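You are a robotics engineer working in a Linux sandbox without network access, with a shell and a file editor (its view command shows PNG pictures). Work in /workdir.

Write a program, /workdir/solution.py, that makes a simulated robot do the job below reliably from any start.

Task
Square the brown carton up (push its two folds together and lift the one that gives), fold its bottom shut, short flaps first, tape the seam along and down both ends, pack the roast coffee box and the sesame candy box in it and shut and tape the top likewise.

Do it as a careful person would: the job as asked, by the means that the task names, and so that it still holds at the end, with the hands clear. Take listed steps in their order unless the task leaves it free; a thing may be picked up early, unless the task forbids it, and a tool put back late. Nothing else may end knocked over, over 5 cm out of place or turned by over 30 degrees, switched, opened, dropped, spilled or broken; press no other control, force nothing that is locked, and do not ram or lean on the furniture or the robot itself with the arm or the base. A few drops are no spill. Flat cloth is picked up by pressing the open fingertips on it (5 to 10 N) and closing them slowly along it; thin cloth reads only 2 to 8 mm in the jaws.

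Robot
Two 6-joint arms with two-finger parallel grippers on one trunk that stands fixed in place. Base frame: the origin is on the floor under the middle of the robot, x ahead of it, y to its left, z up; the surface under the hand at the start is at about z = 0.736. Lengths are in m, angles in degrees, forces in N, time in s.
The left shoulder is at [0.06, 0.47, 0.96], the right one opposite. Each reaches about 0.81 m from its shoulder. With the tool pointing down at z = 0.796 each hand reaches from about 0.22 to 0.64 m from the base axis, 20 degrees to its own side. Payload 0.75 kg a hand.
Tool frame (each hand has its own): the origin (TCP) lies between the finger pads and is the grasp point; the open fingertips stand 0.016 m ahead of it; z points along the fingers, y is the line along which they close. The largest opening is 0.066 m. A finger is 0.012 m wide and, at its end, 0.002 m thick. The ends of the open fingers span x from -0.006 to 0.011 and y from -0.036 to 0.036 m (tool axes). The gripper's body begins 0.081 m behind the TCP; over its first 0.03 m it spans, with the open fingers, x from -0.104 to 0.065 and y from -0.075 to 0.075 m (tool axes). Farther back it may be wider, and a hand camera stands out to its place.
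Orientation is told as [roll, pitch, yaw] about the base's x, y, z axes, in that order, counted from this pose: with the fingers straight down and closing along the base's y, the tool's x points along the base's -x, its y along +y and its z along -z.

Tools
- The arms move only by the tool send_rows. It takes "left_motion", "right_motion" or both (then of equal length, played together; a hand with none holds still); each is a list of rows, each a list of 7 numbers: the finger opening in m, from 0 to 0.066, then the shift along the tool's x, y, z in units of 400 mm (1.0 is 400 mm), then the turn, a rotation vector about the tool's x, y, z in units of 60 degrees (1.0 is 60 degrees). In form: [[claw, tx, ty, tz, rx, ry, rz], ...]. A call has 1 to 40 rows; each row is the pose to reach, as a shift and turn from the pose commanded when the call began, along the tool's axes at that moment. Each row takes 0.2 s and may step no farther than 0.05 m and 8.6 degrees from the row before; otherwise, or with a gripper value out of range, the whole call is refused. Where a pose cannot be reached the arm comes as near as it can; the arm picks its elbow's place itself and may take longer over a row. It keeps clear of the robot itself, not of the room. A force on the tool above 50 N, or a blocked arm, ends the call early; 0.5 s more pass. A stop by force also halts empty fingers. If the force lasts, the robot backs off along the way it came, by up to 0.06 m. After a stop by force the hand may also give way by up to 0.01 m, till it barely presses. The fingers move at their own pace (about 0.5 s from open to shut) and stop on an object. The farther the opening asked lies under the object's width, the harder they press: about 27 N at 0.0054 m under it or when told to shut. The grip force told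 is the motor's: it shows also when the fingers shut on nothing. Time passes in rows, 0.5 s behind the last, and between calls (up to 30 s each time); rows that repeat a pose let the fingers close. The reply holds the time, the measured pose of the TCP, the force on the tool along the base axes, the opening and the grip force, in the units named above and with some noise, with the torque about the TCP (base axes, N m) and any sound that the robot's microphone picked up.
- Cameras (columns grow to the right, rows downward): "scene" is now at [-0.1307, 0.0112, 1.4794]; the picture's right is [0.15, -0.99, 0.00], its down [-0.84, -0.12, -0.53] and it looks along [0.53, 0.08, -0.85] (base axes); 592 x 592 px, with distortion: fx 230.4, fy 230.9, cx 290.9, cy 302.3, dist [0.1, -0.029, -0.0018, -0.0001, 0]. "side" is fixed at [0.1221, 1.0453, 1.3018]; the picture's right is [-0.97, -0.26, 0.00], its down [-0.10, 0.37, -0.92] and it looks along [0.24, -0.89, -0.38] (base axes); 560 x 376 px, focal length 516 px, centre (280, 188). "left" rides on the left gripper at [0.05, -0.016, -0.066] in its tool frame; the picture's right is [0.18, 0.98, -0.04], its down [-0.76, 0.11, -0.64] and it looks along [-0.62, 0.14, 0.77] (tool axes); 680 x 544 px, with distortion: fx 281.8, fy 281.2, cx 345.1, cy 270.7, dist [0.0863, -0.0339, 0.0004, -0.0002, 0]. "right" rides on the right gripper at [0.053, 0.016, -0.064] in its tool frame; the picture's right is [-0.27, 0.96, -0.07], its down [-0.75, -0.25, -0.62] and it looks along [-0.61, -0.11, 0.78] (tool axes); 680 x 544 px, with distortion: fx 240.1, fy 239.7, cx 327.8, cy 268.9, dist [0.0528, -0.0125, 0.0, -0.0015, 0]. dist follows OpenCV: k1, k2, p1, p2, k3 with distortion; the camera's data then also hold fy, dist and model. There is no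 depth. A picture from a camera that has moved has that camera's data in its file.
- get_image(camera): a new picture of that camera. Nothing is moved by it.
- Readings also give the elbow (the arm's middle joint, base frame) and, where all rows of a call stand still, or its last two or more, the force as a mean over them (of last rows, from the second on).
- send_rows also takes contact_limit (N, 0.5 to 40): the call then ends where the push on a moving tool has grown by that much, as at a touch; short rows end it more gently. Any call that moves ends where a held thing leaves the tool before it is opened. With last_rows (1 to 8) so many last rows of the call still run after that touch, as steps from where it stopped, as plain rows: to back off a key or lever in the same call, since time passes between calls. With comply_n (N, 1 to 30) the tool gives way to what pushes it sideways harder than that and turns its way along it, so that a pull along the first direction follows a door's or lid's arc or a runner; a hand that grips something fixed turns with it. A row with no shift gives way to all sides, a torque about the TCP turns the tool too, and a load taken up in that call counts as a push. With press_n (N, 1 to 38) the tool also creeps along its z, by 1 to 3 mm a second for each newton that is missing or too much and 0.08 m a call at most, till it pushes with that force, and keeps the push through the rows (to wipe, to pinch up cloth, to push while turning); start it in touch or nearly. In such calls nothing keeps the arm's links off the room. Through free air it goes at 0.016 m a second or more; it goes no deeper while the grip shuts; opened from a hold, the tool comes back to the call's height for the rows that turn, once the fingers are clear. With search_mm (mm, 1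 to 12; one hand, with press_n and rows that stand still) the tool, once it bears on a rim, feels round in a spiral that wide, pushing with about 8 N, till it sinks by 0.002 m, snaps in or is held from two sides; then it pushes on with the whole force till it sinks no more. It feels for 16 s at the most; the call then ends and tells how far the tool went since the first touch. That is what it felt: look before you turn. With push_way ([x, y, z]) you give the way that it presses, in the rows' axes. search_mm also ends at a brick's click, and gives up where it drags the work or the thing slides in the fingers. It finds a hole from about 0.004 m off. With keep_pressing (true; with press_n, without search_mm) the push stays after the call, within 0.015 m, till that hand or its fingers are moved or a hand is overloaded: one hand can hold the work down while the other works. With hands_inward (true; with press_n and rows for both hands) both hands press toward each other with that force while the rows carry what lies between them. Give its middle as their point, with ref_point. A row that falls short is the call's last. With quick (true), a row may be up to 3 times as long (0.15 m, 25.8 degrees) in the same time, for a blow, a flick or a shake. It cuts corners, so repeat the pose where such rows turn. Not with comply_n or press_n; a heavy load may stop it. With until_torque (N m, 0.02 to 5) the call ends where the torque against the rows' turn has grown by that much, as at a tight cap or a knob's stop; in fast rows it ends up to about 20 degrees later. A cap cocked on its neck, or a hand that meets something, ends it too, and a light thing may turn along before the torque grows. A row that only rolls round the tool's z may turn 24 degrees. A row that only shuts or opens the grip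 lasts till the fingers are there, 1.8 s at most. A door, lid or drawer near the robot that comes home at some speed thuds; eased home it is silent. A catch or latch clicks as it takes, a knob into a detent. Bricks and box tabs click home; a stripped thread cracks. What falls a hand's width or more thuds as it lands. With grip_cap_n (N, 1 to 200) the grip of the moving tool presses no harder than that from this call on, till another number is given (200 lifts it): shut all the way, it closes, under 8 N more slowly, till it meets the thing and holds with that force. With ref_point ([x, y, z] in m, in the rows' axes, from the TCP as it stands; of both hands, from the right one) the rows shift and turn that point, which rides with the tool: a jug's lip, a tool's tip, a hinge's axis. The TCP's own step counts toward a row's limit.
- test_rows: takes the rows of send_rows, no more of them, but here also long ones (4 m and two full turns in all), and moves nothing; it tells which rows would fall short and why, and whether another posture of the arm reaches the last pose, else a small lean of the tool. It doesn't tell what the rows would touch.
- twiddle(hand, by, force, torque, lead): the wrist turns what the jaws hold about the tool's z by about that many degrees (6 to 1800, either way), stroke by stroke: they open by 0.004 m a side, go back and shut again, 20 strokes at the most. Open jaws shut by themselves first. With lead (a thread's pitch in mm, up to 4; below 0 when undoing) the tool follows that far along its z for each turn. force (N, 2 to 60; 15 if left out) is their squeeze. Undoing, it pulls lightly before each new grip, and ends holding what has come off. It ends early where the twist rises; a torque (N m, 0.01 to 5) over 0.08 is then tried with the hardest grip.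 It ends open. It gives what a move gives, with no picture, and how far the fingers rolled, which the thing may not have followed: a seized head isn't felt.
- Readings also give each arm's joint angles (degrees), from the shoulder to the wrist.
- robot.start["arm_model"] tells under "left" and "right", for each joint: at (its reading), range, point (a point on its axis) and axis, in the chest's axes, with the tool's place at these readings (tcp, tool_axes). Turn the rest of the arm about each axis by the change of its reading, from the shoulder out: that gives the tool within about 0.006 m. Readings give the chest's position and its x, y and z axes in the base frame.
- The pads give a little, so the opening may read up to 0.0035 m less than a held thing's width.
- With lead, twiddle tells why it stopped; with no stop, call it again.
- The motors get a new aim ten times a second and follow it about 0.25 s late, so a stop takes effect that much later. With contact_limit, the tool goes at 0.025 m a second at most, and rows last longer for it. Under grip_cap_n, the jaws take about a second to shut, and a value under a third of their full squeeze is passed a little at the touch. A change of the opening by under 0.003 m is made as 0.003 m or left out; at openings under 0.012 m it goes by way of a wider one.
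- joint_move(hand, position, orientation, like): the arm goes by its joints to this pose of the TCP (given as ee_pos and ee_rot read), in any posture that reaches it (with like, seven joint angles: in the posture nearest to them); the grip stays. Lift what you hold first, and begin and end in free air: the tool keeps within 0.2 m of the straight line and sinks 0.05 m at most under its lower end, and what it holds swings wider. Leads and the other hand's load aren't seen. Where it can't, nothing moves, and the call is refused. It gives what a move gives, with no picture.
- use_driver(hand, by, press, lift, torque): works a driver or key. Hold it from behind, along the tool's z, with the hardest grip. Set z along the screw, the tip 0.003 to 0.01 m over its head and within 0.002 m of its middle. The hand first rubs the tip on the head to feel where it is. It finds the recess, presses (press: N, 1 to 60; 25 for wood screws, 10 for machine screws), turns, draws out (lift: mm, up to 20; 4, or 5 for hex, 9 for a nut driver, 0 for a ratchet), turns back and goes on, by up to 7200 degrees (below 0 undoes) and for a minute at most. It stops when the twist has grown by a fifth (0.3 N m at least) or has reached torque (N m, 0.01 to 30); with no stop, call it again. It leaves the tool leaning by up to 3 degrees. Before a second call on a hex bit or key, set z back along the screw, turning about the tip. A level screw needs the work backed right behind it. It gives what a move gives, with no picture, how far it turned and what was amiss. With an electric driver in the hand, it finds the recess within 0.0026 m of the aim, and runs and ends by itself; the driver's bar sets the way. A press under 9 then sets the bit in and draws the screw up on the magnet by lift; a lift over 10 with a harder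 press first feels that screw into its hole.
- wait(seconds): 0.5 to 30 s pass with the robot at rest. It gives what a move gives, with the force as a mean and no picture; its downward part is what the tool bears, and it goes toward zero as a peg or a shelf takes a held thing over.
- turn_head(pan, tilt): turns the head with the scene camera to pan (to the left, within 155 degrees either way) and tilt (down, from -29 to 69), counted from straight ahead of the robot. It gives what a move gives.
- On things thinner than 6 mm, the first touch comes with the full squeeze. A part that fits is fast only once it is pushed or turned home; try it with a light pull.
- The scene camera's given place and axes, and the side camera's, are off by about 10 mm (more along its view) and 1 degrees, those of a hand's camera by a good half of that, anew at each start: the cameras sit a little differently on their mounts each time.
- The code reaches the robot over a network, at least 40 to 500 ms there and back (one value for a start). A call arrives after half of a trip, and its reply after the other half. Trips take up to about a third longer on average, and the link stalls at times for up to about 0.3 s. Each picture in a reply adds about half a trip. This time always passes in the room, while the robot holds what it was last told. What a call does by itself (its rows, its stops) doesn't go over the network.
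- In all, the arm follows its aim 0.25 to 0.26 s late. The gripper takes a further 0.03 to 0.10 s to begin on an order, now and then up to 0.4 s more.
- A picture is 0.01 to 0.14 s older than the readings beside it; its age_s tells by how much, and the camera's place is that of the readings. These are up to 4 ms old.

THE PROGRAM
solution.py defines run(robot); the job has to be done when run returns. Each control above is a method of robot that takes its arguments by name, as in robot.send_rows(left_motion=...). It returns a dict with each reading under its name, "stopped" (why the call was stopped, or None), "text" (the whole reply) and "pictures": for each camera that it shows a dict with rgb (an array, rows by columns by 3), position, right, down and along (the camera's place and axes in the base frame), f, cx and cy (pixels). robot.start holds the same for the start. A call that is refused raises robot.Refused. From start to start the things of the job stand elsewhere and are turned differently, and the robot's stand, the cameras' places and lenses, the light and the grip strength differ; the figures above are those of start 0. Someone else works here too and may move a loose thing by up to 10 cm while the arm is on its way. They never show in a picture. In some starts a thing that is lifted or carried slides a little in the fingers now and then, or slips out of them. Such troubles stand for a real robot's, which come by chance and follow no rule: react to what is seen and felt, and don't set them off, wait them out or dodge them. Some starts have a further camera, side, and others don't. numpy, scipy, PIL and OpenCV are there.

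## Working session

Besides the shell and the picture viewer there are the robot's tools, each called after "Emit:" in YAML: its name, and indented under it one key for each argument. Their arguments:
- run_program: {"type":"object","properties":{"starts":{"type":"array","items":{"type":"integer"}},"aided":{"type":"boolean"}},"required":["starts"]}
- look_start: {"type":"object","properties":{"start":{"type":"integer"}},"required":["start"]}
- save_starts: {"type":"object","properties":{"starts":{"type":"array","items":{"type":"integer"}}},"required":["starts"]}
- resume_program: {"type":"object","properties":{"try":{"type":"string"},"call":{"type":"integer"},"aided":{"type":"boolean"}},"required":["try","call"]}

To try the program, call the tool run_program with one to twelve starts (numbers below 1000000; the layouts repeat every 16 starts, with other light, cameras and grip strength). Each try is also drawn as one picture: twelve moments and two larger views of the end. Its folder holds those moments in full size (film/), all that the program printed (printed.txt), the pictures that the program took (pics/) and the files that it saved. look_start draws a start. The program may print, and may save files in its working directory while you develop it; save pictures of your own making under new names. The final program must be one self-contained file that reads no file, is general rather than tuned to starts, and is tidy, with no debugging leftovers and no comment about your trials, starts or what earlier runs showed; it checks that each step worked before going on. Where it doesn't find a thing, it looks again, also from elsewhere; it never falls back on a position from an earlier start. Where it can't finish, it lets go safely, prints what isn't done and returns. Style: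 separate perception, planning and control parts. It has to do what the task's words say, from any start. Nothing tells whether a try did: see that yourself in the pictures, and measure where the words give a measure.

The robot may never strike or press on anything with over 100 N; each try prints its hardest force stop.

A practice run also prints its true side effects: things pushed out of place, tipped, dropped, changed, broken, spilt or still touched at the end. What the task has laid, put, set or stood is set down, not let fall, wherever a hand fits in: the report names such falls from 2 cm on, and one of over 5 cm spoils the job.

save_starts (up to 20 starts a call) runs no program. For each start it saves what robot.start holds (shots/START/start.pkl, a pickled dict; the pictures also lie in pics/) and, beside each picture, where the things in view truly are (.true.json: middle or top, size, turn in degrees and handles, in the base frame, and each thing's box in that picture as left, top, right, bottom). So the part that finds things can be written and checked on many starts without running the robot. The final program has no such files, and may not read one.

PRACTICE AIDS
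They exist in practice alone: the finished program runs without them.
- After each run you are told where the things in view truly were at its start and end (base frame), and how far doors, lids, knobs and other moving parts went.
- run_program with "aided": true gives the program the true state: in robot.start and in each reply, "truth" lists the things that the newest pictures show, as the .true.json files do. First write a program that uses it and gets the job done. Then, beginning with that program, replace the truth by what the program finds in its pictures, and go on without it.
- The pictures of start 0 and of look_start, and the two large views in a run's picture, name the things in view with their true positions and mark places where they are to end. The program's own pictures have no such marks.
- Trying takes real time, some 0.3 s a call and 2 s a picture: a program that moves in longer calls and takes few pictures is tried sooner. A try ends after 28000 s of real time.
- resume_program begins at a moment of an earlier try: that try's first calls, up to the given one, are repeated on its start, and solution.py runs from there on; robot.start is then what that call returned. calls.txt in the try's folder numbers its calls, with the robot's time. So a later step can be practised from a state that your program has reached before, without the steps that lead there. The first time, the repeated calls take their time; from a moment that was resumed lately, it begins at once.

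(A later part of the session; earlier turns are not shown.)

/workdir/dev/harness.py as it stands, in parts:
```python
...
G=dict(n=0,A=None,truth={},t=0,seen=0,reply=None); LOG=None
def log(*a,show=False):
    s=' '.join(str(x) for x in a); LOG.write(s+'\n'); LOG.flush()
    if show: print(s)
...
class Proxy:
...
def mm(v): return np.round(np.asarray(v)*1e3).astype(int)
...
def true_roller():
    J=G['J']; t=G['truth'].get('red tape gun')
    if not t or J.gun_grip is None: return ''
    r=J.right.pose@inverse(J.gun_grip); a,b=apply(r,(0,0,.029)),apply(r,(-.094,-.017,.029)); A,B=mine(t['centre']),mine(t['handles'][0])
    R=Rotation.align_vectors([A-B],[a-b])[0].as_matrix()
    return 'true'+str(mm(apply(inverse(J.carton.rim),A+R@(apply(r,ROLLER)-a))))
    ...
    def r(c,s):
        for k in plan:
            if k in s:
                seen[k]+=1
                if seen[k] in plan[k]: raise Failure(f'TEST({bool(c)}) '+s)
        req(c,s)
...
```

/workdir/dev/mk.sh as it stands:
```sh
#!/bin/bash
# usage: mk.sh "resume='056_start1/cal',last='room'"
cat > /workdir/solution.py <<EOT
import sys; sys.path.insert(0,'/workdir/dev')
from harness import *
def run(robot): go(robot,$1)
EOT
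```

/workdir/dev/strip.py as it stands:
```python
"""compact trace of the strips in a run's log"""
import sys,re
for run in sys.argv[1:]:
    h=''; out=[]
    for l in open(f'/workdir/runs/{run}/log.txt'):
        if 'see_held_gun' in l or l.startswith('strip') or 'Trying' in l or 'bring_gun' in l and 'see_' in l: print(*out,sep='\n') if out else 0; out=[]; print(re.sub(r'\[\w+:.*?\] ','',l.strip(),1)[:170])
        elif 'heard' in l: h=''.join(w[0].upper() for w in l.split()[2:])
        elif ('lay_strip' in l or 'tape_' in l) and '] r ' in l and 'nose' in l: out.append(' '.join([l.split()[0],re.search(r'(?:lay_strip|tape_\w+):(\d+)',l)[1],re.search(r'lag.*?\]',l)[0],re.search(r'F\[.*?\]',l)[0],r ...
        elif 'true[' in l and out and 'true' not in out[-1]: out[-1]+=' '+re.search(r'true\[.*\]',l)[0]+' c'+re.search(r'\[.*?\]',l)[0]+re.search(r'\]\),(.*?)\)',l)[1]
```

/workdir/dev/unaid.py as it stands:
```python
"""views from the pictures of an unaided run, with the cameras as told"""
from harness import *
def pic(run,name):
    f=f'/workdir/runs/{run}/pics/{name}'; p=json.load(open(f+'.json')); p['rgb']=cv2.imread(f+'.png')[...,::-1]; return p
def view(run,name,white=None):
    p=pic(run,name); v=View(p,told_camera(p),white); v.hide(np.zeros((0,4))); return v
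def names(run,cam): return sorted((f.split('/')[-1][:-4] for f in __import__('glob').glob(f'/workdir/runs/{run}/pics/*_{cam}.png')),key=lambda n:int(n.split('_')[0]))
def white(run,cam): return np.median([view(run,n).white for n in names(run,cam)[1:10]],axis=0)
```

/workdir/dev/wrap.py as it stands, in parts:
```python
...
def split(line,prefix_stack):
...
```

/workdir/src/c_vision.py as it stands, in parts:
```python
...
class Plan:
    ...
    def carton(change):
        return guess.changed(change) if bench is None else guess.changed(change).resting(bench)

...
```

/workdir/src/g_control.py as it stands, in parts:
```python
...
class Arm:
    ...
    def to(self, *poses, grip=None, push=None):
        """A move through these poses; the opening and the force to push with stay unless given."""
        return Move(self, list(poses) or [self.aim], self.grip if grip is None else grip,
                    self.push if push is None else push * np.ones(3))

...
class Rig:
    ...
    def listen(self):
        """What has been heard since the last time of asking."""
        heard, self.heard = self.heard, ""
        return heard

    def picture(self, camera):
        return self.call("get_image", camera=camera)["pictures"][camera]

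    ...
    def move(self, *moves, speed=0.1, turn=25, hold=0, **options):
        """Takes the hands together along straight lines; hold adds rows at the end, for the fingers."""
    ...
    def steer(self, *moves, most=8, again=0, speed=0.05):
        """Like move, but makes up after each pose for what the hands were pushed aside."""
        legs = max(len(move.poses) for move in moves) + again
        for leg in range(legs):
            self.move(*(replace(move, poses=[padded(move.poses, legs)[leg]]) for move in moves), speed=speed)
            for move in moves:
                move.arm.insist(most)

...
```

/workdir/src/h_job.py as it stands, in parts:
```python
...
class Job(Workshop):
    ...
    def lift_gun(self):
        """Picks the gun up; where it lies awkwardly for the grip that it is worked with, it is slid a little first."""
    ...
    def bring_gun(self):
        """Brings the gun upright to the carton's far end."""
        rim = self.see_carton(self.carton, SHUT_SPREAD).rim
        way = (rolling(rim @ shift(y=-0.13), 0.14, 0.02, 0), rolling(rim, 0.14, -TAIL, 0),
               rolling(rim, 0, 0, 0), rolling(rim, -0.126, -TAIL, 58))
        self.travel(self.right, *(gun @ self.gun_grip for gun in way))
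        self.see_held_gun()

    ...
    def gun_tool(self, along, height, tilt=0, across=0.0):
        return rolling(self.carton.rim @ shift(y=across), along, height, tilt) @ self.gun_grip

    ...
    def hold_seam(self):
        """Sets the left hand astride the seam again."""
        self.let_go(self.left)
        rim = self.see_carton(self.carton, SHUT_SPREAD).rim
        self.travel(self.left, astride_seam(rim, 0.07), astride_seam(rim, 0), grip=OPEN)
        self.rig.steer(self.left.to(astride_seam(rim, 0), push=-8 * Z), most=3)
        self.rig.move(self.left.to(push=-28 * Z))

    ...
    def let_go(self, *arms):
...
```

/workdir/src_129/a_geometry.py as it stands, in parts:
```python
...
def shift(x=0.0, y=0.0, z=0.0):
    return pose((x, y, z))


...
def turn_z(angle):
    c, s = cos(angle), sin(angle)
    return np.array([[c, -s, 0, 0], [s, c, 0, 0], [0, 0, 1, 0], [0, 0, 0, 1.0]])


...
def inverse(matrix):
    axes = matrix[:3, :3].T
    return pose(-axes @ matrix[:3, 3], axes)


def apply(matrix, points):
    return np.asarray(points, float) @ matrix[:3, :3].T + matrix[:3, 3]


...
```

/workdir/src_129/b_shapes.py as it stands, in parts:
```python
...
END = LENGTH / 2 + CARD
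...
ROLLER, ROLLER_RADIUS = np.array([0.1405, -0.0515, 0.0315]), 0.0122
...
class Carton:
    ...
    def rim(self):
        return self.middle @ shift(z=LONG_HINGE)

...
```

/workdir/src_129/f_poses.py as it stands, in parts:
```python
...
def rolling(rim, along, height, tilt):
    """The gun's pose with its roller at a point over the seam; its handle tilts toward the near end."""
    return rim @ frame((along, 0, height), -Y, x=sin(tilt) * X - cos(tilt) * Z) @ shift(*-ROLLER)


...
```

```bash
cd /workdir/dev; python3 strip.py 131_start263 2>/dev/null | cut -c1-110 | grep -v "\[ *-[0-9]* .*\] *[RS]* true\[ *-" | head -40; grep -n "def rolling" -A8 ../src/f_poses.py; grep -n "GUN_GRIP\b\|^ROLLER\|GUN_HOLD\|def about_hold" ../src/[a-f]*.py; grep -n "def recs" -A8 harness.py; grep -n "rec\b\|REC" harness.py | head
```

```text
827 see_carton [ 0.391 -0.075  0.795] h-27.3 tilt0 c91 [90 90 90 90] err [-1  0  0][0 0 0][0 0 0][0 0 0] | bbf
831 see_held_gun in hand [ 4  2 -3] [ 0.6 -2.8  0.1] err [0 3 6] handle [0 2 6] sup [0.64, 0.65] 0.4s
832 738 lag[ 0 -1  1] F[-7 -2 -4] [144 -79 -21] 
833 738 lag[-1  0  1] F[-8 -4 -5] [141   0 -44] 
834 740 lag[1 1 1] F[ 9  4 -5] [125  -3 -44]  true[127  -7 -49] c[ 358, -144,  794] 152.0, 90
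836 742 lag[ 8 -9  1] F[10  1 -5] [112   4 -43] RSR true[125   1 -52] c[ 358, -144,  794] 152.0, 90
838 748 lag[  8 -10   4] F[12  2 -5] [110   5 -15]  true[124   3 -21] c[ 358, -144,  794] 152.0, 90
840 751 lag[  7 -10   1] F[ 4 -2 -8] [108   5  -5]  true[125   6 -12] c[ 358, -144,  794] 152.0, 90
842 751 lag[  7 -10   1] F[ 4 -2 -9] [108   4  -1]  true[125   6  -9] c[ 358, -144,  794] 152.0, 90
844 751 lag[  8 -10   3] F[ 4 -1 -8] [108   3   0]  true[126   6  -7] c[ 358, -144,  794] 152.0, 90
846 751 lag[  7 -10   1] F[ 4 -2 -9] [108   4   4]  true[126   7  -3] c[ 358, -144,  794] 152.0, 90
848 751 lag[  9 -12  -3] F[ 3 -1 -6] [105   7  12]  true[119   9   5] c[ 358, -144,  794] 152.0, 90
850 751 lag[ 11 -14  -4] F[ 1 -2 -7] [101   8  15]  true[119  10   8] c[ 358, -144,  794] 152.0, 90
852 751 lag[ 13 -16  -3] F[ 2 -1 -6] [99  9 18]  true[118  11  11] c[ 358, -144,  794] 152.0, 90
854 755 lag[ 14 -15  -5] F[7 4 0] [84  9 22]  true[87 16 15] c[ 358, -144,  794] 152.0, 90
856 760 lag[  9 -10  -9] F[7 4 5] [79  8 21]  true[85 13 14] c[ 358, -144,  794] 152.0, 90
858 761 lag[ 2 -4 -9] F[5 1 7] [57  6 21]  true[61 13 14] c[ 358, -144,  794] 152.0, 90
860 762 lag[ 1 -3 -9] F[6 2 9] [19  6 21] SR true[23 12 14] c[ 358, -144,  794] 152.0, 90
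895 787 lag[-1  2  2] F[ 0  0 -8] [-158  -42   39] 
strip 913 the seam is not taped all along
937 see_carton [ 0.392 -0.076  0.795] h-27.0 tilt0 c91 [90 90 90 90] err [0 0 0][1 0 0][1 0 0][ 0 -1  0] | bbf
941 see_held_gun in hand [ 4  2 -3] [ 0.3 -7.7 -0.3] err [1 3 6] handle [0 2 6] sup [0.67, 0.67] 0.4s
942 738 lag[0 0 2] F[-8 -3 -6] [145 -80 -22] 
943 738 lag[ 0 -2  0] F[-8 -4 -5] [138   0 -43] 
944 740 lag[1 1 1] F[ 9  5 -4] [124  -2 -44]  true[127  -6 -49] c[ 359, -145,  794] 152.0, 90
946 742 lag[ 8 -8  0] F[12  2 -4] [113   4 -42] RSR true[126  -1 -51] c[ 359, -145,  794] 152.0, 90
948 748 lag[  8 -10   3] F[11  3 -4] [111   4 -15]  true[124   0 -21] c[ 359, -145,  794] 152.0, 90
950 751 lag[ 6 -9  0] F[ 4 -3 -9] [111   5  -4] SR true[126   0 -11] c[ 359, -145,  794] 152.0, 90
952 751 lag[ 6 -9  1] F[ 5 -2 -9] [111   5  -2]  true[124   2  -9] c[ 359, -145,  794] 152.0, 90
954 751 lag[ 6 -9  1] F[ 4 -2 -9] [110   5   1]  true[124   2  -6] c[ 359, -145,  794] 152.0, 90
956 751 lag[ 6 -9  0] F[ 4 -2 -7] [110   5   5]  true[123   4   1] c[ 359, -145,  794] 152.0, 90
958 751 lag[ 10 -14  -5] F[ 2 -1 -6] [104   9  13]  true[118   6   7] c[ 359, -145,  794] 152.0, 90
960 751 lag[ 10 -14  -5] F[ 3 -2 -5] [103   9  16]  true[118   4   9] c[ 359, -145,  794] 152.0, 90
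962 751 lag[ 12 -16  -5] F[ 2 -1 -6] [100  11  19]  true[112   6  13] c[ 359, -145,  794] 152.0, 90
964 755 lag[ 15 -17  -2] F[8 4 0] [82  9 20]  true[84  6 14] c[ 359, -145,  794] 152.0, 90
966 760 lag[  9 -11  -7] F[7 2 3] [79  9 20] R true[81  5 14] c[ 359, -145,  794] 152.0, 90
968 761 lag[ 2 -4 -7] F[6 4 7] [56  5 19] R true[59  1 14] c[ 359, -145,  794] 152.0, 90
970 762 lag[ 0 -3 -8] F[5 2 9] [18  6 20] R true[21  2 14] c[ 359, -145,  794] 152.0, 90
1007 787 lag[1 0 1] F[ 0  0 -9] [-161  -41   39] 
strip ok 1032
133:def rolling(rim, along, height, tilt):
134-    """The gun's pose with its roller at a point over the seam; its handle tilts toward the near end."""
135-    return rim @ frame((along, 0, height), -Y, x=sin(tilt) * X - cos(tilt) * Z) @ shift(*-ROLLER)
136-
137-
138-def clamping(foot, side, turn, height, out=0.0):
139-    """Fingertips on the long walls: the left pair turns the carton about the right ones."""
140-    if side < 0:
141-        return foot @ frame((0, -SIDE - out, height - 0.003), Y, x=-Z) @ turn_y(28) @ shift(0.003, 0, -TIP)
../src/b_shapes.py:16:ROLLER, ROLLER_RADIUS = np.array([0.1405, -0.0515, 0.0315]), 0.0122
../src/b_shapes.py:20:GUN_HOLD, GUN_MIDDLE, GUN_WEIGHT = np.array([-0.044, -0.017, 0.022]), np.array([0.005, 0, 0.027]), 4.1
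../src/b_shapes.py:159:def about_hold(change):
../src/b_shapes.py:161:    return shift(*GUN_HOLD) @ change @ shift(*-GUN_HOLD)
../src/f_poses.py:11:GUN_GRIP = frame(GUN_HOLD, (sin(42), 0, -cos(42)), x=X)
../src/f_poses.py:181:        lack = DECK_EDGE + 0.018 - apply(place, GUN_HOLD - 0.177 * X)[0]
../src/f_poses.py:211:    handle = shift(along if gun_side(base) == "plate" else min(along, -0.066), GUN_HOLD[1], 0.028) @ turn_x(-roll)
83:            with open('rec.pkl','ab') as fh:
```

```bash
cd /workdir; cat runs/133_start263/printed.txt | cut -c1-150 | head -40
```

```text
resumed dq [np.float64(84.3), np.float64(0.4)]
reached  799 1323.4
-0.02 -6 0  6N [112   4 -18] rip; true[125   1 -28]
-0.02 0 0  6N [111   4 -20] ; 9N [ 99   8 -20] ; true[125   4 -32]
-0.02 3 0  6N [112   3 -20] ; 9N [103   7 -20] ; true[126   1 -32]
-0.02 6 0  6N [114   1 -22] ; 9N [ 97   8 -21] ; true[124  -2 -34]
-0.02 9 0  6N [111   3 -21] ; 9N [ 97   8 -21] ; true[124  -1 -36]
-0.02 12 0  6N [109   4 -22] ; 9N [ 97   7 -23] ; true[125  -4 -37]
-0.02 16 0  6N [110   2 -22] rip; true[123 -11 -38]
-0.035 0 0  6N [110   3 -35] ; 9N [ 99   8 -34] rip; true[123  -3 -57]
-0.035 3 0  6N [108   5 -35] ; 9N [ 99   8 -34] ; true[126  -5 -57]
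-0.035 6 0  6N [105   3 -37] ; 9N [ 98   7 -36] ; true[124  -4 -58]
-0.035 9 0  6N [106   6 -35] ; 9N [ 97   8 -36] ; true[125  -5 -58]
-0.005 0 0  6N [108   5  -5] ; 9N [100   6  -4] snap, rip; true[126  -8 -32]
-0.005 6 0  6N [101   7  -6] ; 9N [99  8 -6] ; true[126  -4 -31]
-0.005 12 0  6N [103   5  -7] ; 9N [96  8 -7] rip; true[126  -6 -30]
-0.02 0 0.006  6N [108  11 -19] ; 9N [100  14 -19] rip; true[124  -2 -49]
-0.02 0 0.012  6N [103  19 -19] ; 9N [100  19 -19] ; true[124   4 -50]
-0.02 0 0.018  6N [102  25 -19] ; 9N [ 99  25 -20] ; true[127   9 -51]
-0.02 0 0.026  6N [102  32 -20] ; 9N [100  34 -18] ; true[124  17 -50]
-0.02 0 -0.012  6N [103  -6 -21] ; 9N [101  -5 -20] ; true[124 -20 -51]
-0.02 0 -0.018  6N [103 -11 -20] ; 9N [101 -12 -19] ; true[125 -27 -53]
-0.02 0 -0.026  6N [104 -21 -21] ; 9N [102 -20 -21] ; true[126 -35 -53]
```

```bash
cd /workdir; sed -n 1,40p src/b_shapes.py; sed -n 125,181p src/b_shapes.py; grep -n "def true_roller" -A12 dev/harness.py; sed -n 70,100p dev/harness.py; cat dev/rips.py
```

```text
# ----------------------------------------------------------------------------
# Shapes: a thing is a list of convex solids, each given by its vertices
# ----------------------------------------------------------------------------

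LENGTH, WIDTH, CARD = 0.22, 0.15, 0.004
LONG_HINGE, SHORT_HINGE, FLAP = 0.0505, 0.0465, 0.077
HALF_TUBE = LONG_HINGE + FLAP
HALF_SHUT = LONG_HINGE + CARD / 2
END = LENGTH / 2 + CARD
SIDE = WIDTH / 2 + CARD

BOX_SIZES = {"sesame candy box": (0.111, 0.050, 0.040), "roast coffee box": (0.121, 0.052, 0.060)}

ROLLER, ROLLER_RADIUS = np.array([0.1405, -0.0515, 0.0315]), 0.0122
ROLL, ROLL_RADIUS, HUB_RADIUS = np.array([0.0355, 0.009, 0.0315]), 0.054, 0.0365
TAPE_WIDTH = 0.048
GUN_RED_PARTS = slice(2)
GUN_HOLD, GUN_MIDDLE, GUN_WEIGHT = np.array([-0.044, -0.017, 0.022]), np.array([0.005, 0, 0.027]), 4.1
GUN_PLATE = [(-0.039, -0.033, 0), (-0.039, 0.023, 0), (0.066, 0.023, 0), (0.15, -0.045, 0), (0.145, -0.059, 0)]
GUN_RESTS = {side: shift(z=height) @ turn_y(-rise) @ turn_x(roll) @ shift(z=-0.029) for side, height, rise, roll in (
    ("plate", 0.029, 0, 0), ("belly", 0.046, 7.1, 90), ("hub", 0.028, 2, 180), ("back", 0.049, 20.5, 270),
    ("nose", 0.087, -49, 270))}

DECK_EDGE, DECK_TOP = 0.18, 0.833
BENCH_HEIGHT, WORK_DEPTH = 0.74, 0.66
FINGER_SPHERES, HAND_SPHERES = 8, 16


def cuboid(low, high):
    return np.array([(x, y, z) for x in (low[0], high[0]) for y in (low[1], high[1]) for z in (low[2], high[2])])


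def cylinder(middle, radius, height, sides=24):
    angles = np.arange(sides) * 360 / sides
    ring = np.c_[radius * cos(angles), radius * sin(angles), np.zeros(sides)] + middle
    return np.r_[ring - Z * height / 2, ring + Z * height / 2]


    plates = ((left, crease, LONG_HINGE), (crease, right, LONG_HINGE),
              (left + 0.0036, crease, SHORT_HINGE + FLAP), (crease, right - 0.0036, HALF_TUBE - 0.0003))
    upper = [[(x, y, flat_top(x)) for x in (a, b) for y in (-half, half)] for a, b, half in plates]
    lower = [(x, y, CARD) for x in (left + 0.004, crease) for y in (0.001 - HALF_TUBE, HALF_TUBE - 0.001)]
    return [apply(base, plate) for plate in upper + [lower]]


def flat_bulk(base):
    return [apply(base, cuboid((-LENGTH / 2, -HALF_TUBE, 0), (LENGTH / 2 + WIDTH, HALF_TUBE, 0.014)))]


def gun_shape(base):
    """The coloured parts of the tape gun, above its side plate: handle, hub, roll, roller and the tape between."""
    handle = np.vstack([cuboid((-0.154, -0.0277, 0.012) + bevel, (-0.023, -0.0063, 0.0466) - bevel)
                        for bevel in 0.0035 * (1 - np.eye(3))])
    roll, roller = cylinder(ROLL, ROLL_RADIUS, TAPE_WIDTH), cylinder(ROLLER, ROLLER_RADIUS, TAPE_WIDTH, 12)
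    hub = cylinder(ROLL + 0.025 * Z, HUB_RADIUS, 0.001)
    return [apply(base, part) for part in (handle, hub, roll, roller, np.r_[roller[[7, 19]], roll[[1, 25]]])]


def gun_corners(base):
    return np.vstack([*gun_shape(base), apply(base, GUN_PLATE)])


def gun_side(base):
    """What the gun rests on."""
    return max(GUN_RESTS, key=lambda side: GUN_RESTS[side][2, :3] @ base[2, :3])


def gun_footing(base):
    """The level pose on the bench under the resting gun."""
    return base @ inverse(GUN_RESTS[gun_side(base)])


def about_hold(change):
    """A change of the gun's pose, made about the place where its handle is held."""
    return shift(*GUN_HOLD) @ change @ shift(*-GUN_HOLD)


def gun_bulk(base):
    return [apply(base, cuboid((-0.155, -0.03, 0), (-0.015, -0.005, 0.046))),
            apply(base, cuboid((-0.017, -0.05, 0), (0.095, 0.066, 0.058))),
            apply(base, cuboid((0.07, -0.066, 0), (0.155, 0.02, 0.058)))]


def arm_spheres(links, gap):
    """Spheres (x, y, z, radius) that enclose an arm; the hand's come first."""
    shoulder, elbow, wrist, _, tool = links
    finger = ((0.001, 0.010, 0.007), (0.005, -0.005, 0.013), (0.011, -0.025, 0.022), (0.016, -0.05, 0.029))
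    hand = [(0.002, side * (gap / 2 + out), z, radius) for side in (-1, 1) for out, z, radius in finger]
    hand += [(0, y, -0.085, 0.03) for y in (-0.055, -0.02, 0.02, 0.055)]
    hand += [(0.055, 0, -0.078, 0.03), (-0.084, 0, -0.113, 0.038), (-0.01, 0, -0.125, 0.038), (0, 0, -0.165, 0.04)]
    hand = np.array(hand)
    spheres = [np.c_[apply(tool, hand[:, :3]), hand[:, 3]]]
    for start, end in ((wrist, elbow), (elbow, shoulder)):
        spheres.append(np.c_[np.linspace(start[:3, 3], end[:3, 3], 7, endpoint=False), np.full(7, 0.048)])
    return np.vstack(spheres)
36:def true_roller():
37-    J=G['J']; t=G['truth'].get('red tape gun')
38-    if not t or J.gun_grip is None: return ''
39-    r=J.right.pose@inverse(J.gun_grip); a,b=apply(r,(0,0,.029)),apply(r,(-.094,-.017,.029)); A,B=mine(t['centre']),mine(t['handles'][0])
40-    R=Rotation.align_vectors([A-B],[a-b])[0].as_matrix()
41-    return 'true'+str(mm(apply(inverse(J.carton.rim),A+R@(apply(r,ROLLER)-a))))
42-def compare(J,kind,r,a):
43-    T=G['truth']; dy=heading(G['A']) if G['A'] is not None else 0
44-    if kind=='see_flat':
45-        t=T.get('brown carton'); return [flat_shape(r)],f'{r[:3,3]} {heading(r):.1f}'+(f" err {mm(r[:3,3]+.002*Z-mine(t['centre']))} {wrap(heading(r)-t['yaw']-dy):.1f}" if t else '')
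46-    if kind=='see_box':
47-        t=T.get(r.name); return [r.shape()],f'{r.name[:6]} {r.base[:3,3]} {heading(r.base):.0f}'+(f" err {mm(r.base[:3,3]+r.size[2]/2*Z-mine(t['centre']))} {wrap(heading(r.base)-t['yaw']-dy,180):.1f} size {mm(r.size-t['size'])}" if t else '')
48-    if kind in('see_gun','see_held_gun'):
                    log(f"{G['n']} {kind} [{where()}] {s} sup {[round(x.support,2) for x in LAST]} {time.process_time()-t0:.1f}s",show=SHOW)
                    sheet([draw(v,shapes,3 if i==0 else 1,60) for i,v in enumerate(G['views'])],len(G['views']),520,460,f"v{G['n']:03d}_{kind[4:]}.png")
                    pickle.dump(dict(views=[slim(v) for v in G['views']],things=J.things(dict(see_box=a and a[0],see_gun='tape gun',see_held_gun='tape gun').get(kind,'carton')),args=[x for x in a if not isinstance(x,Arm)],k=k,bench=J.room.bench,room=J.room,truth=G['truth'],A=G['A'],result=r,tools=[x.pose for x in J.rig.arms]),open(f"v{G['n']:03d}_{kind[4:]}.pkl",'wb'))
        setattr(cls,kind,g)
    for kind in('see_flat','see_carton','see_box','see_gun','see_held_gun'): wrap_see(Job if kind in Job.__dict__ else Workshop,kind)
    bs=lib.find_packed
    def bs2(v,c,n): pickle.dump((slim(v),c),open(f"in{G['n']}.pkl",'wb')); log('share',n,[bs(v,c,m) for m in BOX_SIZES]); return bs(v,c,n)
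    lib.find_packed=bs2
    play=Rig.play
    def play2(R,tracks,**o):
        try: play(R,tracks,**o)
        finally:
            r=G['reply']
            with open('rec.pkl','ab') as fh:
                for a in tracks: pickle.dump(dict(n=G['n'],where=where(),arm=a.name,aim=a.aim_q,order=a.order_q,q=a.q,way=a.way,push=a.push,bias=a.bias,w=a.cargo.weight,grav=a.told.weight_torques(a.q),J=a.told.jacobian(a.q),F=np.r_[r[a.name+'_ft_force'],r[a.name+'_ft_torque']],stop=r['stopped'],track=np.array([p[0] for p in tracks[a]]),R=a.told.tool(a.q)[:3,:3],mid=a.cargo.middle,nose=a.cargo.nose),fh)
            log(f"  {G['n']} {G['t']:.0f}s [{where()}]",' | '.join(f"{a.name[0]} {mm(a.pose[:3,3])} lag{mm(a.lag)} F{np.round(r[a.name+'_ft_force']).astype(int)} g{a.gap*1e3:.1f}/{r[a.name+'_gripper_force']:.0f}N"+(f" nose{mm(apply(inverse(G['J'].carton.rim)@a.pose,a.cargo.nose))}" if a.cargo.weight>3 else '') for a in tracks))
        if any(w in where() for w in WATCH): R.picture('scene'); t=G['truth'].get('brown carton'); log('     ',t and (mm(mine(t['centre'])),t['yaw'],t['tilt']),angles(),true_roller())
    Rig.play=play2
    init=View.__init__
    def init2(v,p,c,w=None): v.src=(p,w); init(v,p,c,w)
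    View.__init__=init2
def slim(v): return (v.src,v.camera,np.packbits(v.hidden))
def fat(s):
    v=View(s[0][0],s[1],s[0][1]); v.hidden=np.unpackbits(s[2])[:v.hidden.size].reshape(v.hidden.shape); return v
def drop_at(fn,text,share,hand='left',skip=0):
    """test of recoveries: opens the fingers part way through the move made on the source line holding text"""
    src=open('/workdir/src/h_job.py').read().split('\n'); perform=Rig.perform; left=[skip+1]
    def p2(R,orders,**o):
        hit=any(f.name==fn and text in src[f.lineno-1] for f in traceback.extract_stack() if '_job' in f.filename)
        left[0]-=hit
        if not hit or left[0]: return perform(R,orders,**o)
"""what was heard in each stage of the strips"""
import sys,re,glob,collections
for f in sorted(glob.glob('/workdir/runs/*/log.txt')):
    if not int(sys.argv[1])<=int(f[14:17])<=int(sys.argv[2]): continue
    L=open(f).read().split('\n'); S=[i for i,l in enumerate(L) if 'see_held_gun' in l]
    for i in S:
        G=collections.OrderedDict();h=''; X={}
        for l in L[i+1:i+190]:
            if 'heard' in l: h=''.join(w[0].upper() for w in l.split()[2:])
            elif 'roll:' in l and '] r ' in l and 'nose' in l:
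                k=re.search(r'(?:lay_strip|tape_\w*|climb\w*|seam\w*|cut\w*):(\d+)',l)[1]; G[k]=G.get(k,'')+(h or '.'); h=''; X[k]=re.search(r'nose\[(.*)\]',l)[1].split(); top=int(re.search(r'\] r \[(.*?)\]',l)[1].split()[2])-int(X[k][2])<1060 if len(G)==1 else top
            elif 'see_' in l: break
        if len(G)>3: print(f[14:-8].replace('_start',' '),'top' if top else 'bot',list(X.values())[1][0],'|'.join(G.values()))
```

```bash
cd /workdir; cat >> dev/harness.py <<'EOF'
def probes2(cases):
    def f(J):
        J.hold_seam()
        for i in range(3):
            try: J.lift_gun(); J.bring_gun(); break
            except Failure as e: J.let_go(J.right); J.gun_home=None
        R=J.rig; w=END+ROLLER_RADIUS; rim=J.carton.rim; r=J.right
        def go(along,z,yaw,f,tilt=2):
            R.move(r.to(rim@shift(along,0,z)@turn_z(yaw)@rolling(np.eye(4),0,0,tilt)@J.gun_grip,push=-f*rim[:3,0]),speed=.035)
            return ''.join(x[0].upper() for x in R.listen().split())or'.',mm(apply(inverse(rim)@r.pose,r.cargo.nose))
        R.steer(r.to(J.gun_tool(.145,-.02,across=-.08),J.gun_tool(.14,-.05)),most=2,speed=.08)
        for yaw,force in cases:
            try:
                go(.142,-.055,yaw,0); a=go(w,-.055,yaw,0); b=go(w,-.055,yaw,force); c=go(w,-.008,yaw,force)
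                R.picture('scene'); t=G['truth'].get('red tape gun') or {}
                log(yaw,force,a[0],*b,*c,true_roller(),t.get('yaw'),t.get('tilt'),show=True); go(.142,-.008,yaw,0)
            except Failure as e: log(yaw,force,e,show=True)
    return f
EOF
dev/mk.sh "resume='130_start263/fold2',last='fold2',extra=probes2([(0,6),(5,6),(-5,6),(10,6),(-10,6),(0,3),(0,4.5),(5,3),(-5,3),(0,6),(0,9),(5,9),(-5,9),(10,9),(-10,9)])"
```

```text
(no output)
```

Emit:
resume_program:
  try: "130_start263"
  call: 799
  aided: true

```text
start 263: the program ran to its end; ended at 1496 s after 117 calls; force stops 0; side effects: gift carton back top is still touched; gift carton front top is still touched; parcel gun is still touched; picture: runs/134_start263/film.png
truly, at the start (base frame, m): brown carton middle [0.405, -0.184, 0.744], turned -79.0 degrees; roast coffee box middle [0.41, 0.041, 0.774], turned -62.0 degrees; brown carton inside top [0.361, -0.193, 0.821], turned -79.0 degrees; sesame candy box middle [0.589, -0.058, 0.764], turned -98.0 degrees; brown carton left wall middle [0.398, -0.15, 0.751], turned to 2.0 degrees (shut 90.0, open 0.0); brown carton back wall middle [0.433, -0.332, 0.753], turned to 178.0 degrees (shut 90.0, open 0.0); brown carton left bottom flap middle [0.315, -0.166, 0.751], turned to 0.0 degrees (shut 90.0, open 0.0); brown carton left top flap middle [0.482, -0.134, 0.751], turned to 0.0 degrees (shut 90.0, open 0.0); brown carton back top flap middle [0.52, -0.315, 0.753], turned to 0.0 degrees (shut 90.0, open 0.0); brown carton back bottom flap middle [0.346, -0.348, 0.753], turned to 0.0 degrees (shut 90.0, open 0.0); brown carton front bottom flap middle [0.318, -0.201, 0.744], turned to 0.0 degrees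 (shut 90.0, open 0.0); brown carton front top flap middle [0.492, -0.168, 0.744], turned to 0.0 degrees (shut 90.0, open 0.0); red tape gun middle [0.482, -0.599, 0.771], turned -38.0 degrees; carton leaflet middle [0.807, -0.316, 0.875], turned -95.0 degrees
truly, at the end (base frame, m): brown carton middle [0.35, -0.139, 0.795], turned 154.0 degrees; roast coffee box middle [0.326, -0.039, 0.782], turned -114.0 degrees; brown carton inside top [0.384, -0.07, 0.75], turned 154.0 degrees; sesame candy box middle [0.402, -0.075, 0.77], turned -116.0 degrees; brown carton right top flap middle [0.316, -0.035, 0.842], turned to 90.0 degrees (shut 90.0, open 0.0); brown carton back top flap middle [0.397, -0.033, 0.845], turned to 90.3 degrees (shut 90.0, open 0.0); brown carton front top flap middle [0.367, -0.105, 0.845], turned to 90.3 degrees (shut 90.0, open 0.0); brown carton right wall middle [0.282, -0.019, 0.795], turned to 88.1 degrees (shut 90.0, open 0.0); red tape gun middle [0.555, -0.162, 0.943], turned 18.0 degrees; brown carton back wall middle [0.414, 0.001, 0.795], turned to 91.9 degrees (shut 90.0, open 0.0); brown carton back bottom flap middle [0.397, -0.033, 0.744], turned to 90.0 degrees (shut 90.0, open 0.0); brown carton left top flap middle [0.448, -0.102, 0.842], turned to 90.0 degrees (shut 90.0, open 0.0); brown carton front bottom flap middle [0.367, -0.105, 0.744], turned to 90.0 degrees (shut 90.0, open 0.0); brown carton left bottom flap middle [0.448, -0.102, 0.748], turned to 89.7 degrees (shut 90.0, open 0.0); brown carton left wall middle [0.482, -0.118, 0.795], turned to 88.1 degrees (shut 90.0, open 0.0); carton leaflet middle [0.807, -0.316, 0.875], turned -95.0 degrees
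truly, parts that move: brown carton left wall turns from 90 (shut) to 0 (open) degrees: 2 at the start, 2 to 135 on the way, 88.1 at the end; brown carton back wall turns from 90 (shut) to 0 (open) degrees: 178 at the start, 45 to 178 on the way, 91.9 at the end; brown carton left bottom flap turns from 90 (shut) to 0 (open) degrees: 0 at the start, -4.8 to 97.5 on the way, 89.7 at the end; brown carton left top flap turns from 90 (shut) to 0 (open) degrees: 0 at the start, -0.4 to 103.9 on the way, 90 at the end; brown carton back top flap turns from 90 (shut) to 0 (open) degrees: 0 at the start, -24.2 to 90.6 on the way, 90.3 at the end; brown carton back bottom flap turns from 90 (shut) to 0 (open) degrees: 0 at the start, -21.6 to 90.6 on the way, 90 at the end; brown carton front bottom flap turns from 90 (shut) to 0 (open) degrees: 0 at the start, -82.2 to 90.3 on the way, 90 at the end; brown carton front top flap turns from 90 (shut) to 0 (open) degrees: 0 at the start, -82.2 to 90.3 on the way, 90.3 at the end
resumed dq [np.float64(0.0), np.float64(0.0)]
reached  799 1323.4
0 6 . R [113   2 -55] . [110   5  -8] true[124   5 -13] -27.0 90
5 6 . . [113   3 -53] . [111   4  -7] true[124  15 -16] 14.0 94
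-5 6 . R [114   3 -56] . [112   5  -7] true[124  12 -15] 7.0 94
10 6 . . [114   1 -54] . [112   5  -7] true[126  12 -17] 10.0 93
-10 6 . . [115   2 -55] . [113   5  -7] true[125  11 -18] 2.0 94
0 3 . . [122  -2 -56] . [121   2  -5] true[124   8 -21] 31.0 93
0 4.5 S . [121   0 -55] R [117   3  -6] true[123  11 -22] 19.0 93
5 3 . . [121   0 -55] . [121   3  -6] true[124  10 -22] 32.0 93
-5 3 . . [121  -1 -56] . [121   5  -6] true[126  12 -22] 25.0 94
0 6 . . [113   3 -55] . [112   6  -7] true[124  14 -24] 10.0 93
0 9 . . [ 96  10 -54] . [97  9 -8] true[122  16 -29] -8.0 92
5 9 . . [ 97   8 -53] RSR [97  9 -8] true[125  14 -37] -10.0 91
-5 9 . R [ 95   9 -56] . [95  9 -9] true[123  15 -40] -9.0 93
10 9 . . [ 95  10 -52] . [96  8 -8] true[125  13 -41] -14.0 89
-10 9 . . [ 97   8 -53] . [96  9 -8] true[125  10 -45] -19.0 92
```

```bash
cd /workdir; ls runs/134_start263 runs/134_start263/film | head -60; grep -h "heard" runs/134_start263/log.txt | head -30; tail -5 runs/134_start263/calls.txt
```

```text
runs/134_start263:
calls.txt
film
film.png
log.txt
pics
printed.txt
rec.pkl
solution.py
v804_carton.pkl
v804_carton.png
v809_gun.pkl
v809_gun.png
v813_gun.pkl
v813_gun.png
v820_carton.pkl
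v820_carton.png
v824_held_gun.pkl
v824_held_gun.png

runs/134_start263/film:
00_0s.png
01_90s.png
02_192s.png
03_378s.png
04_727s.png
05_994s.png
06_1224s.png
07_1375s.png
08_1423s.png
09_1454s.png
10_1478s.png
11_1496s.png
  heard 829 rip
  heard 841 rip
  heard 864 snap
  heard 866 rip
  heard 896 rip, snap, rip
  heard 899 snap
  heard 901 rip
912 1490.8 s send_rows
913 1491.9 s send_rows
914 1493.9 s send_rows
915 1494.1 s get_image
916 1495.4 s send_rows
```

View /workdir/runs/134_start263/film.png

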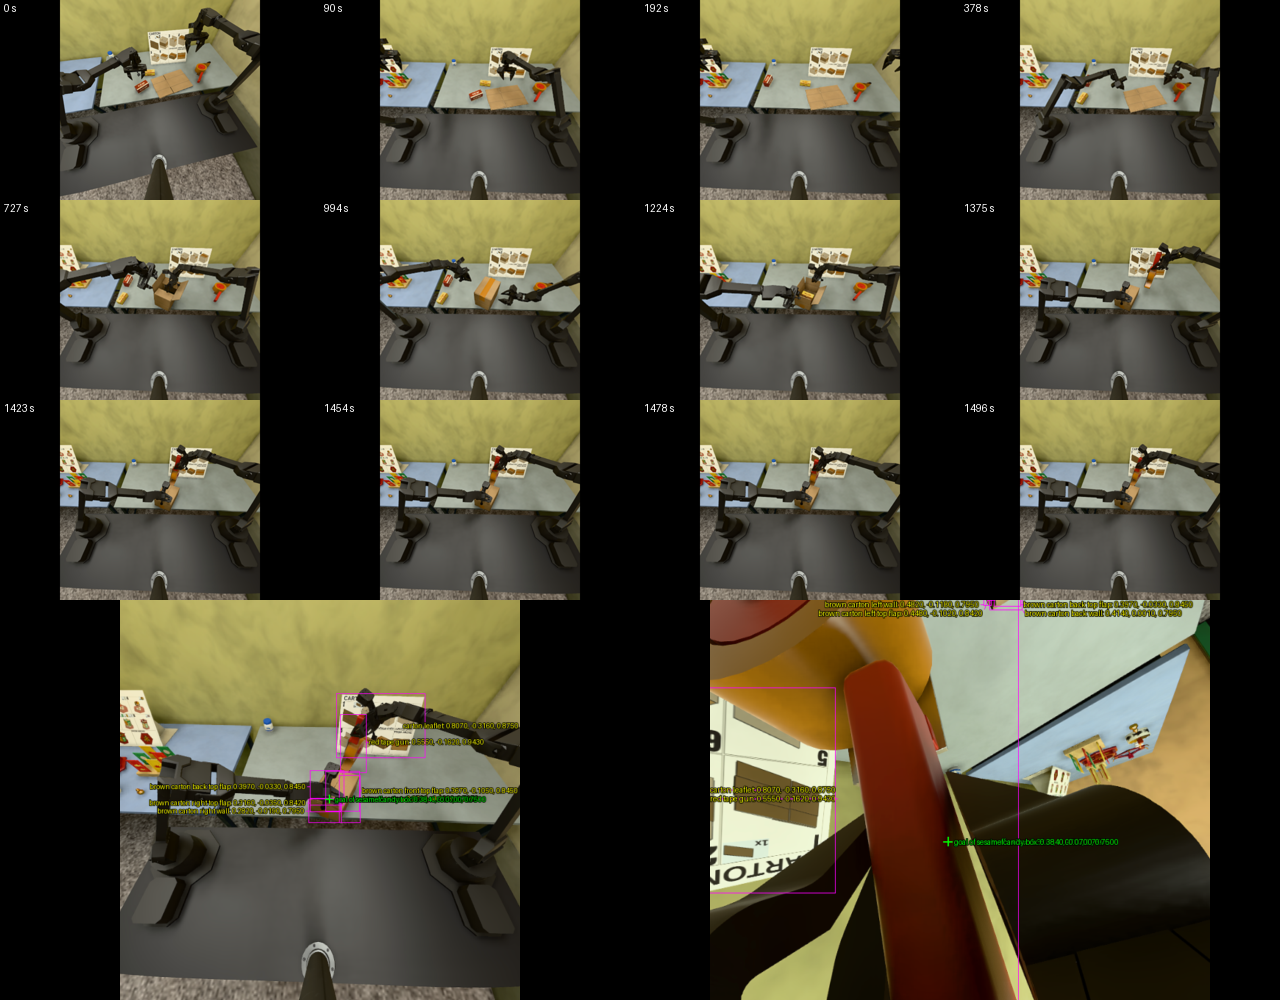

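```bash
cd /workdir; cat dev/crop.py; ls runs/132_start263/pics | grep right.png; ls runs/131_start263/pics | grep right.png; ls runs/132_start263/*.png; grep "nose" runs/134_start263/log.txt | sed -n '9,16p;29,40p;52,60p' | sed 's/.*lag/lag/'
```

```text
"""crop.py run cols names...: head pictures cut round the carton, hand pictures whole"""
from unaid import *
T=[];N=[]
for a in sys.argv[2:]:
    if 'start' in a: r=a; continue
    n=a[:-1]+dict(s='_scene',R='_right',L='_left',w='_scene')[a[-1]]; c=pic(r,n); im=c['rgb'][...,::-1]
    if a[-1] in 'sw':
        d=np.array([.385,-.065,.80])-c['position']; u,v=(int(c[k]+c['f']*(d@c[x])/(d@c['along'])) for k,x in(('cx','right'),('cy','down')))
        im=im[v-60:v+50,u-60:u+80] if a[-1]=='s' else im[max(0,v-110):v+70,u-60:u+200]
        im=cv2.resize(im,None,fx=3,fy=3,interpolation=cv2.INTER_CUBIC)
    T.append(np.ascontiguousarray(im)); N.append(r[-3:]+' '+a)
c=int(sys.argv[1]); sheet(T,c,1280//c,1000//c,names=N)
1006_right.png
1097_right.png
1100_right.png
840_right.png
858_right.png
869_right.png
963_right.png
966_right.png
969_right.png
972_right.png
975_right.png
978_right.png
995_right.png
1047_right.png
1050_right.png
839_right.png
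850_right.png
949_right.png
960_right.png
runs/132_start263/film.png
runs/132_start263/v1070_gun.png
runs/132_start263/v1072_carton.png
runs/132_start263/v1080_carton.png
runs/132_start263/v804_carton.png
runs/132_start263/v806_gun.png
runs/132_start263/v811_carton.png
runs/132_start263/v816_gun.png
runs/132_start263/v820_gun.png
runs/132_start263/v832_gun.png
runs/132_start263/v834_gun.png
runs/132_start263/v838_gun.png
runs/132_start263/v845_carton.png
runs/132_start263/v849_held_gun.png
runs/132_start263/v936_gun.png
runs/132_start263/v938_carton.png
runs/132_start263/v946_carton.png
runs/132_start263/v952_carton.png
runs/132_start263/v958_carton.png
runs/132_start263/v966_carton.png
runs/132_start263/v971_gun.png
runs/132_start263/v975_gun.png
runs/132_start263/v982_carton.png
runs/132_start263/v986_held_gun.png
lag[ 0 -1  1] F[-8 -4 -5] g21.8/20N nose[142   1  -9]
lag[0 1 5] F[ 1  1 -1] g21.8/20N nose[141  -2 -59]
lag[1 0 1] F[ 9  4 -5] g21.8/20N nose[123  -1 -55]
lag[ 7 -7 -1] F[12  4 -4] g22.7/20N nose[113   3 -53]
lag[  8 -10   0] F[ 3 -1 -9] g22.7/20N nose[111   4  -7]
lag[-1  0  2] F[-9 -3 -5] g21.8/19N nose[144   0 -10]
lag[ 1  1 -1] F[ 7  3 -4] g21.8/20N nose[141  -2 -54]
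lag[1 1 2] F[ 7  4 -5] g21.8/20N nose[125  -3 -57]
lag[ 0 -1  1] F[-8 -4 -5] g21.8/20N nose[141   0  -9]
lag[1 1 5] F[ 0  0 -2] g21.8/20N nose[141  -3 -60]
lag[1 1 0] F[ 9  4 -5] g21.8/20N nose[125  -2 -55]
lag[3 0 1] F[ 8  1 -5] g21.8/20N nose[122  -2 -56]
lag[ 3 -3 -2] F[ 3 -1 -8] g21.8/20N nose[121   2  -5]
lag[-1 -2  1] F[-7 -3 -6] g21.8/20N nose[142   1  -9]
lag[1 0 5] F[ 0  1 -1] g21.8/20N nose[140  -3 -59]
lag[1 1 0] F[ 9  5 -4] g21.8/20N nose[125  -2 -55]
lag[ 4 -2  0] F[10  1 -6] g22.1/20N nose[121   0 -55]
lag[ 5 -7 -2] F[ 3 -2 -8] g22.1/20N nose[117   3  -6]
lag[0 0 0] F[-8 -3 -6] g21.8/20N nose[142   0  -8]
lag[1 1 6] F[ 1  0 -1] g21.8/20N nose[140  -2 -60]
lag[ 8 -7  1] F[ 9  2 -5] g22.7/20N nose[113   3 -55]
lag[  8 -10  -1] F[ 3 -2 -9] g22.5/20N nose[112   6  -7]
lag[-1 -2  0] F[-8 -3 -6] g21.8/20N nose[143   1  -9]
lag[1 1 5] F[ 0  1 -1] g21.8/20N nose[141  -2 -60]
lag[1 0 1] F[ 9  3 -5] g21.8/19N nose[125  -1 -56]
lag[ 17 -19   0] F[13  2 -4] g23.9/20N nose[ 96  10 -54]
lag[ 15 -19   2] F[ 3 -1 -9] g23.7/19N nose[97  9 -8]
lag[-2  1  0] F[-8 -4 -6] g21.8/20N nose[145  -1  -8]
lag[1 1 5] F[ 0  0 -1] g21.8/20N nose[141  -3 -60]
```

```bash
cd /workdir/dev; python3 crop.py 2 132_start263 963R 1097R 131_start263 1047R; python3 - <<'EOF'
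import cv2
im=cv2.imread('/tmp/m.png'); print(im.shape)
EOF
```

```text
(1000, 1280, 3)
```

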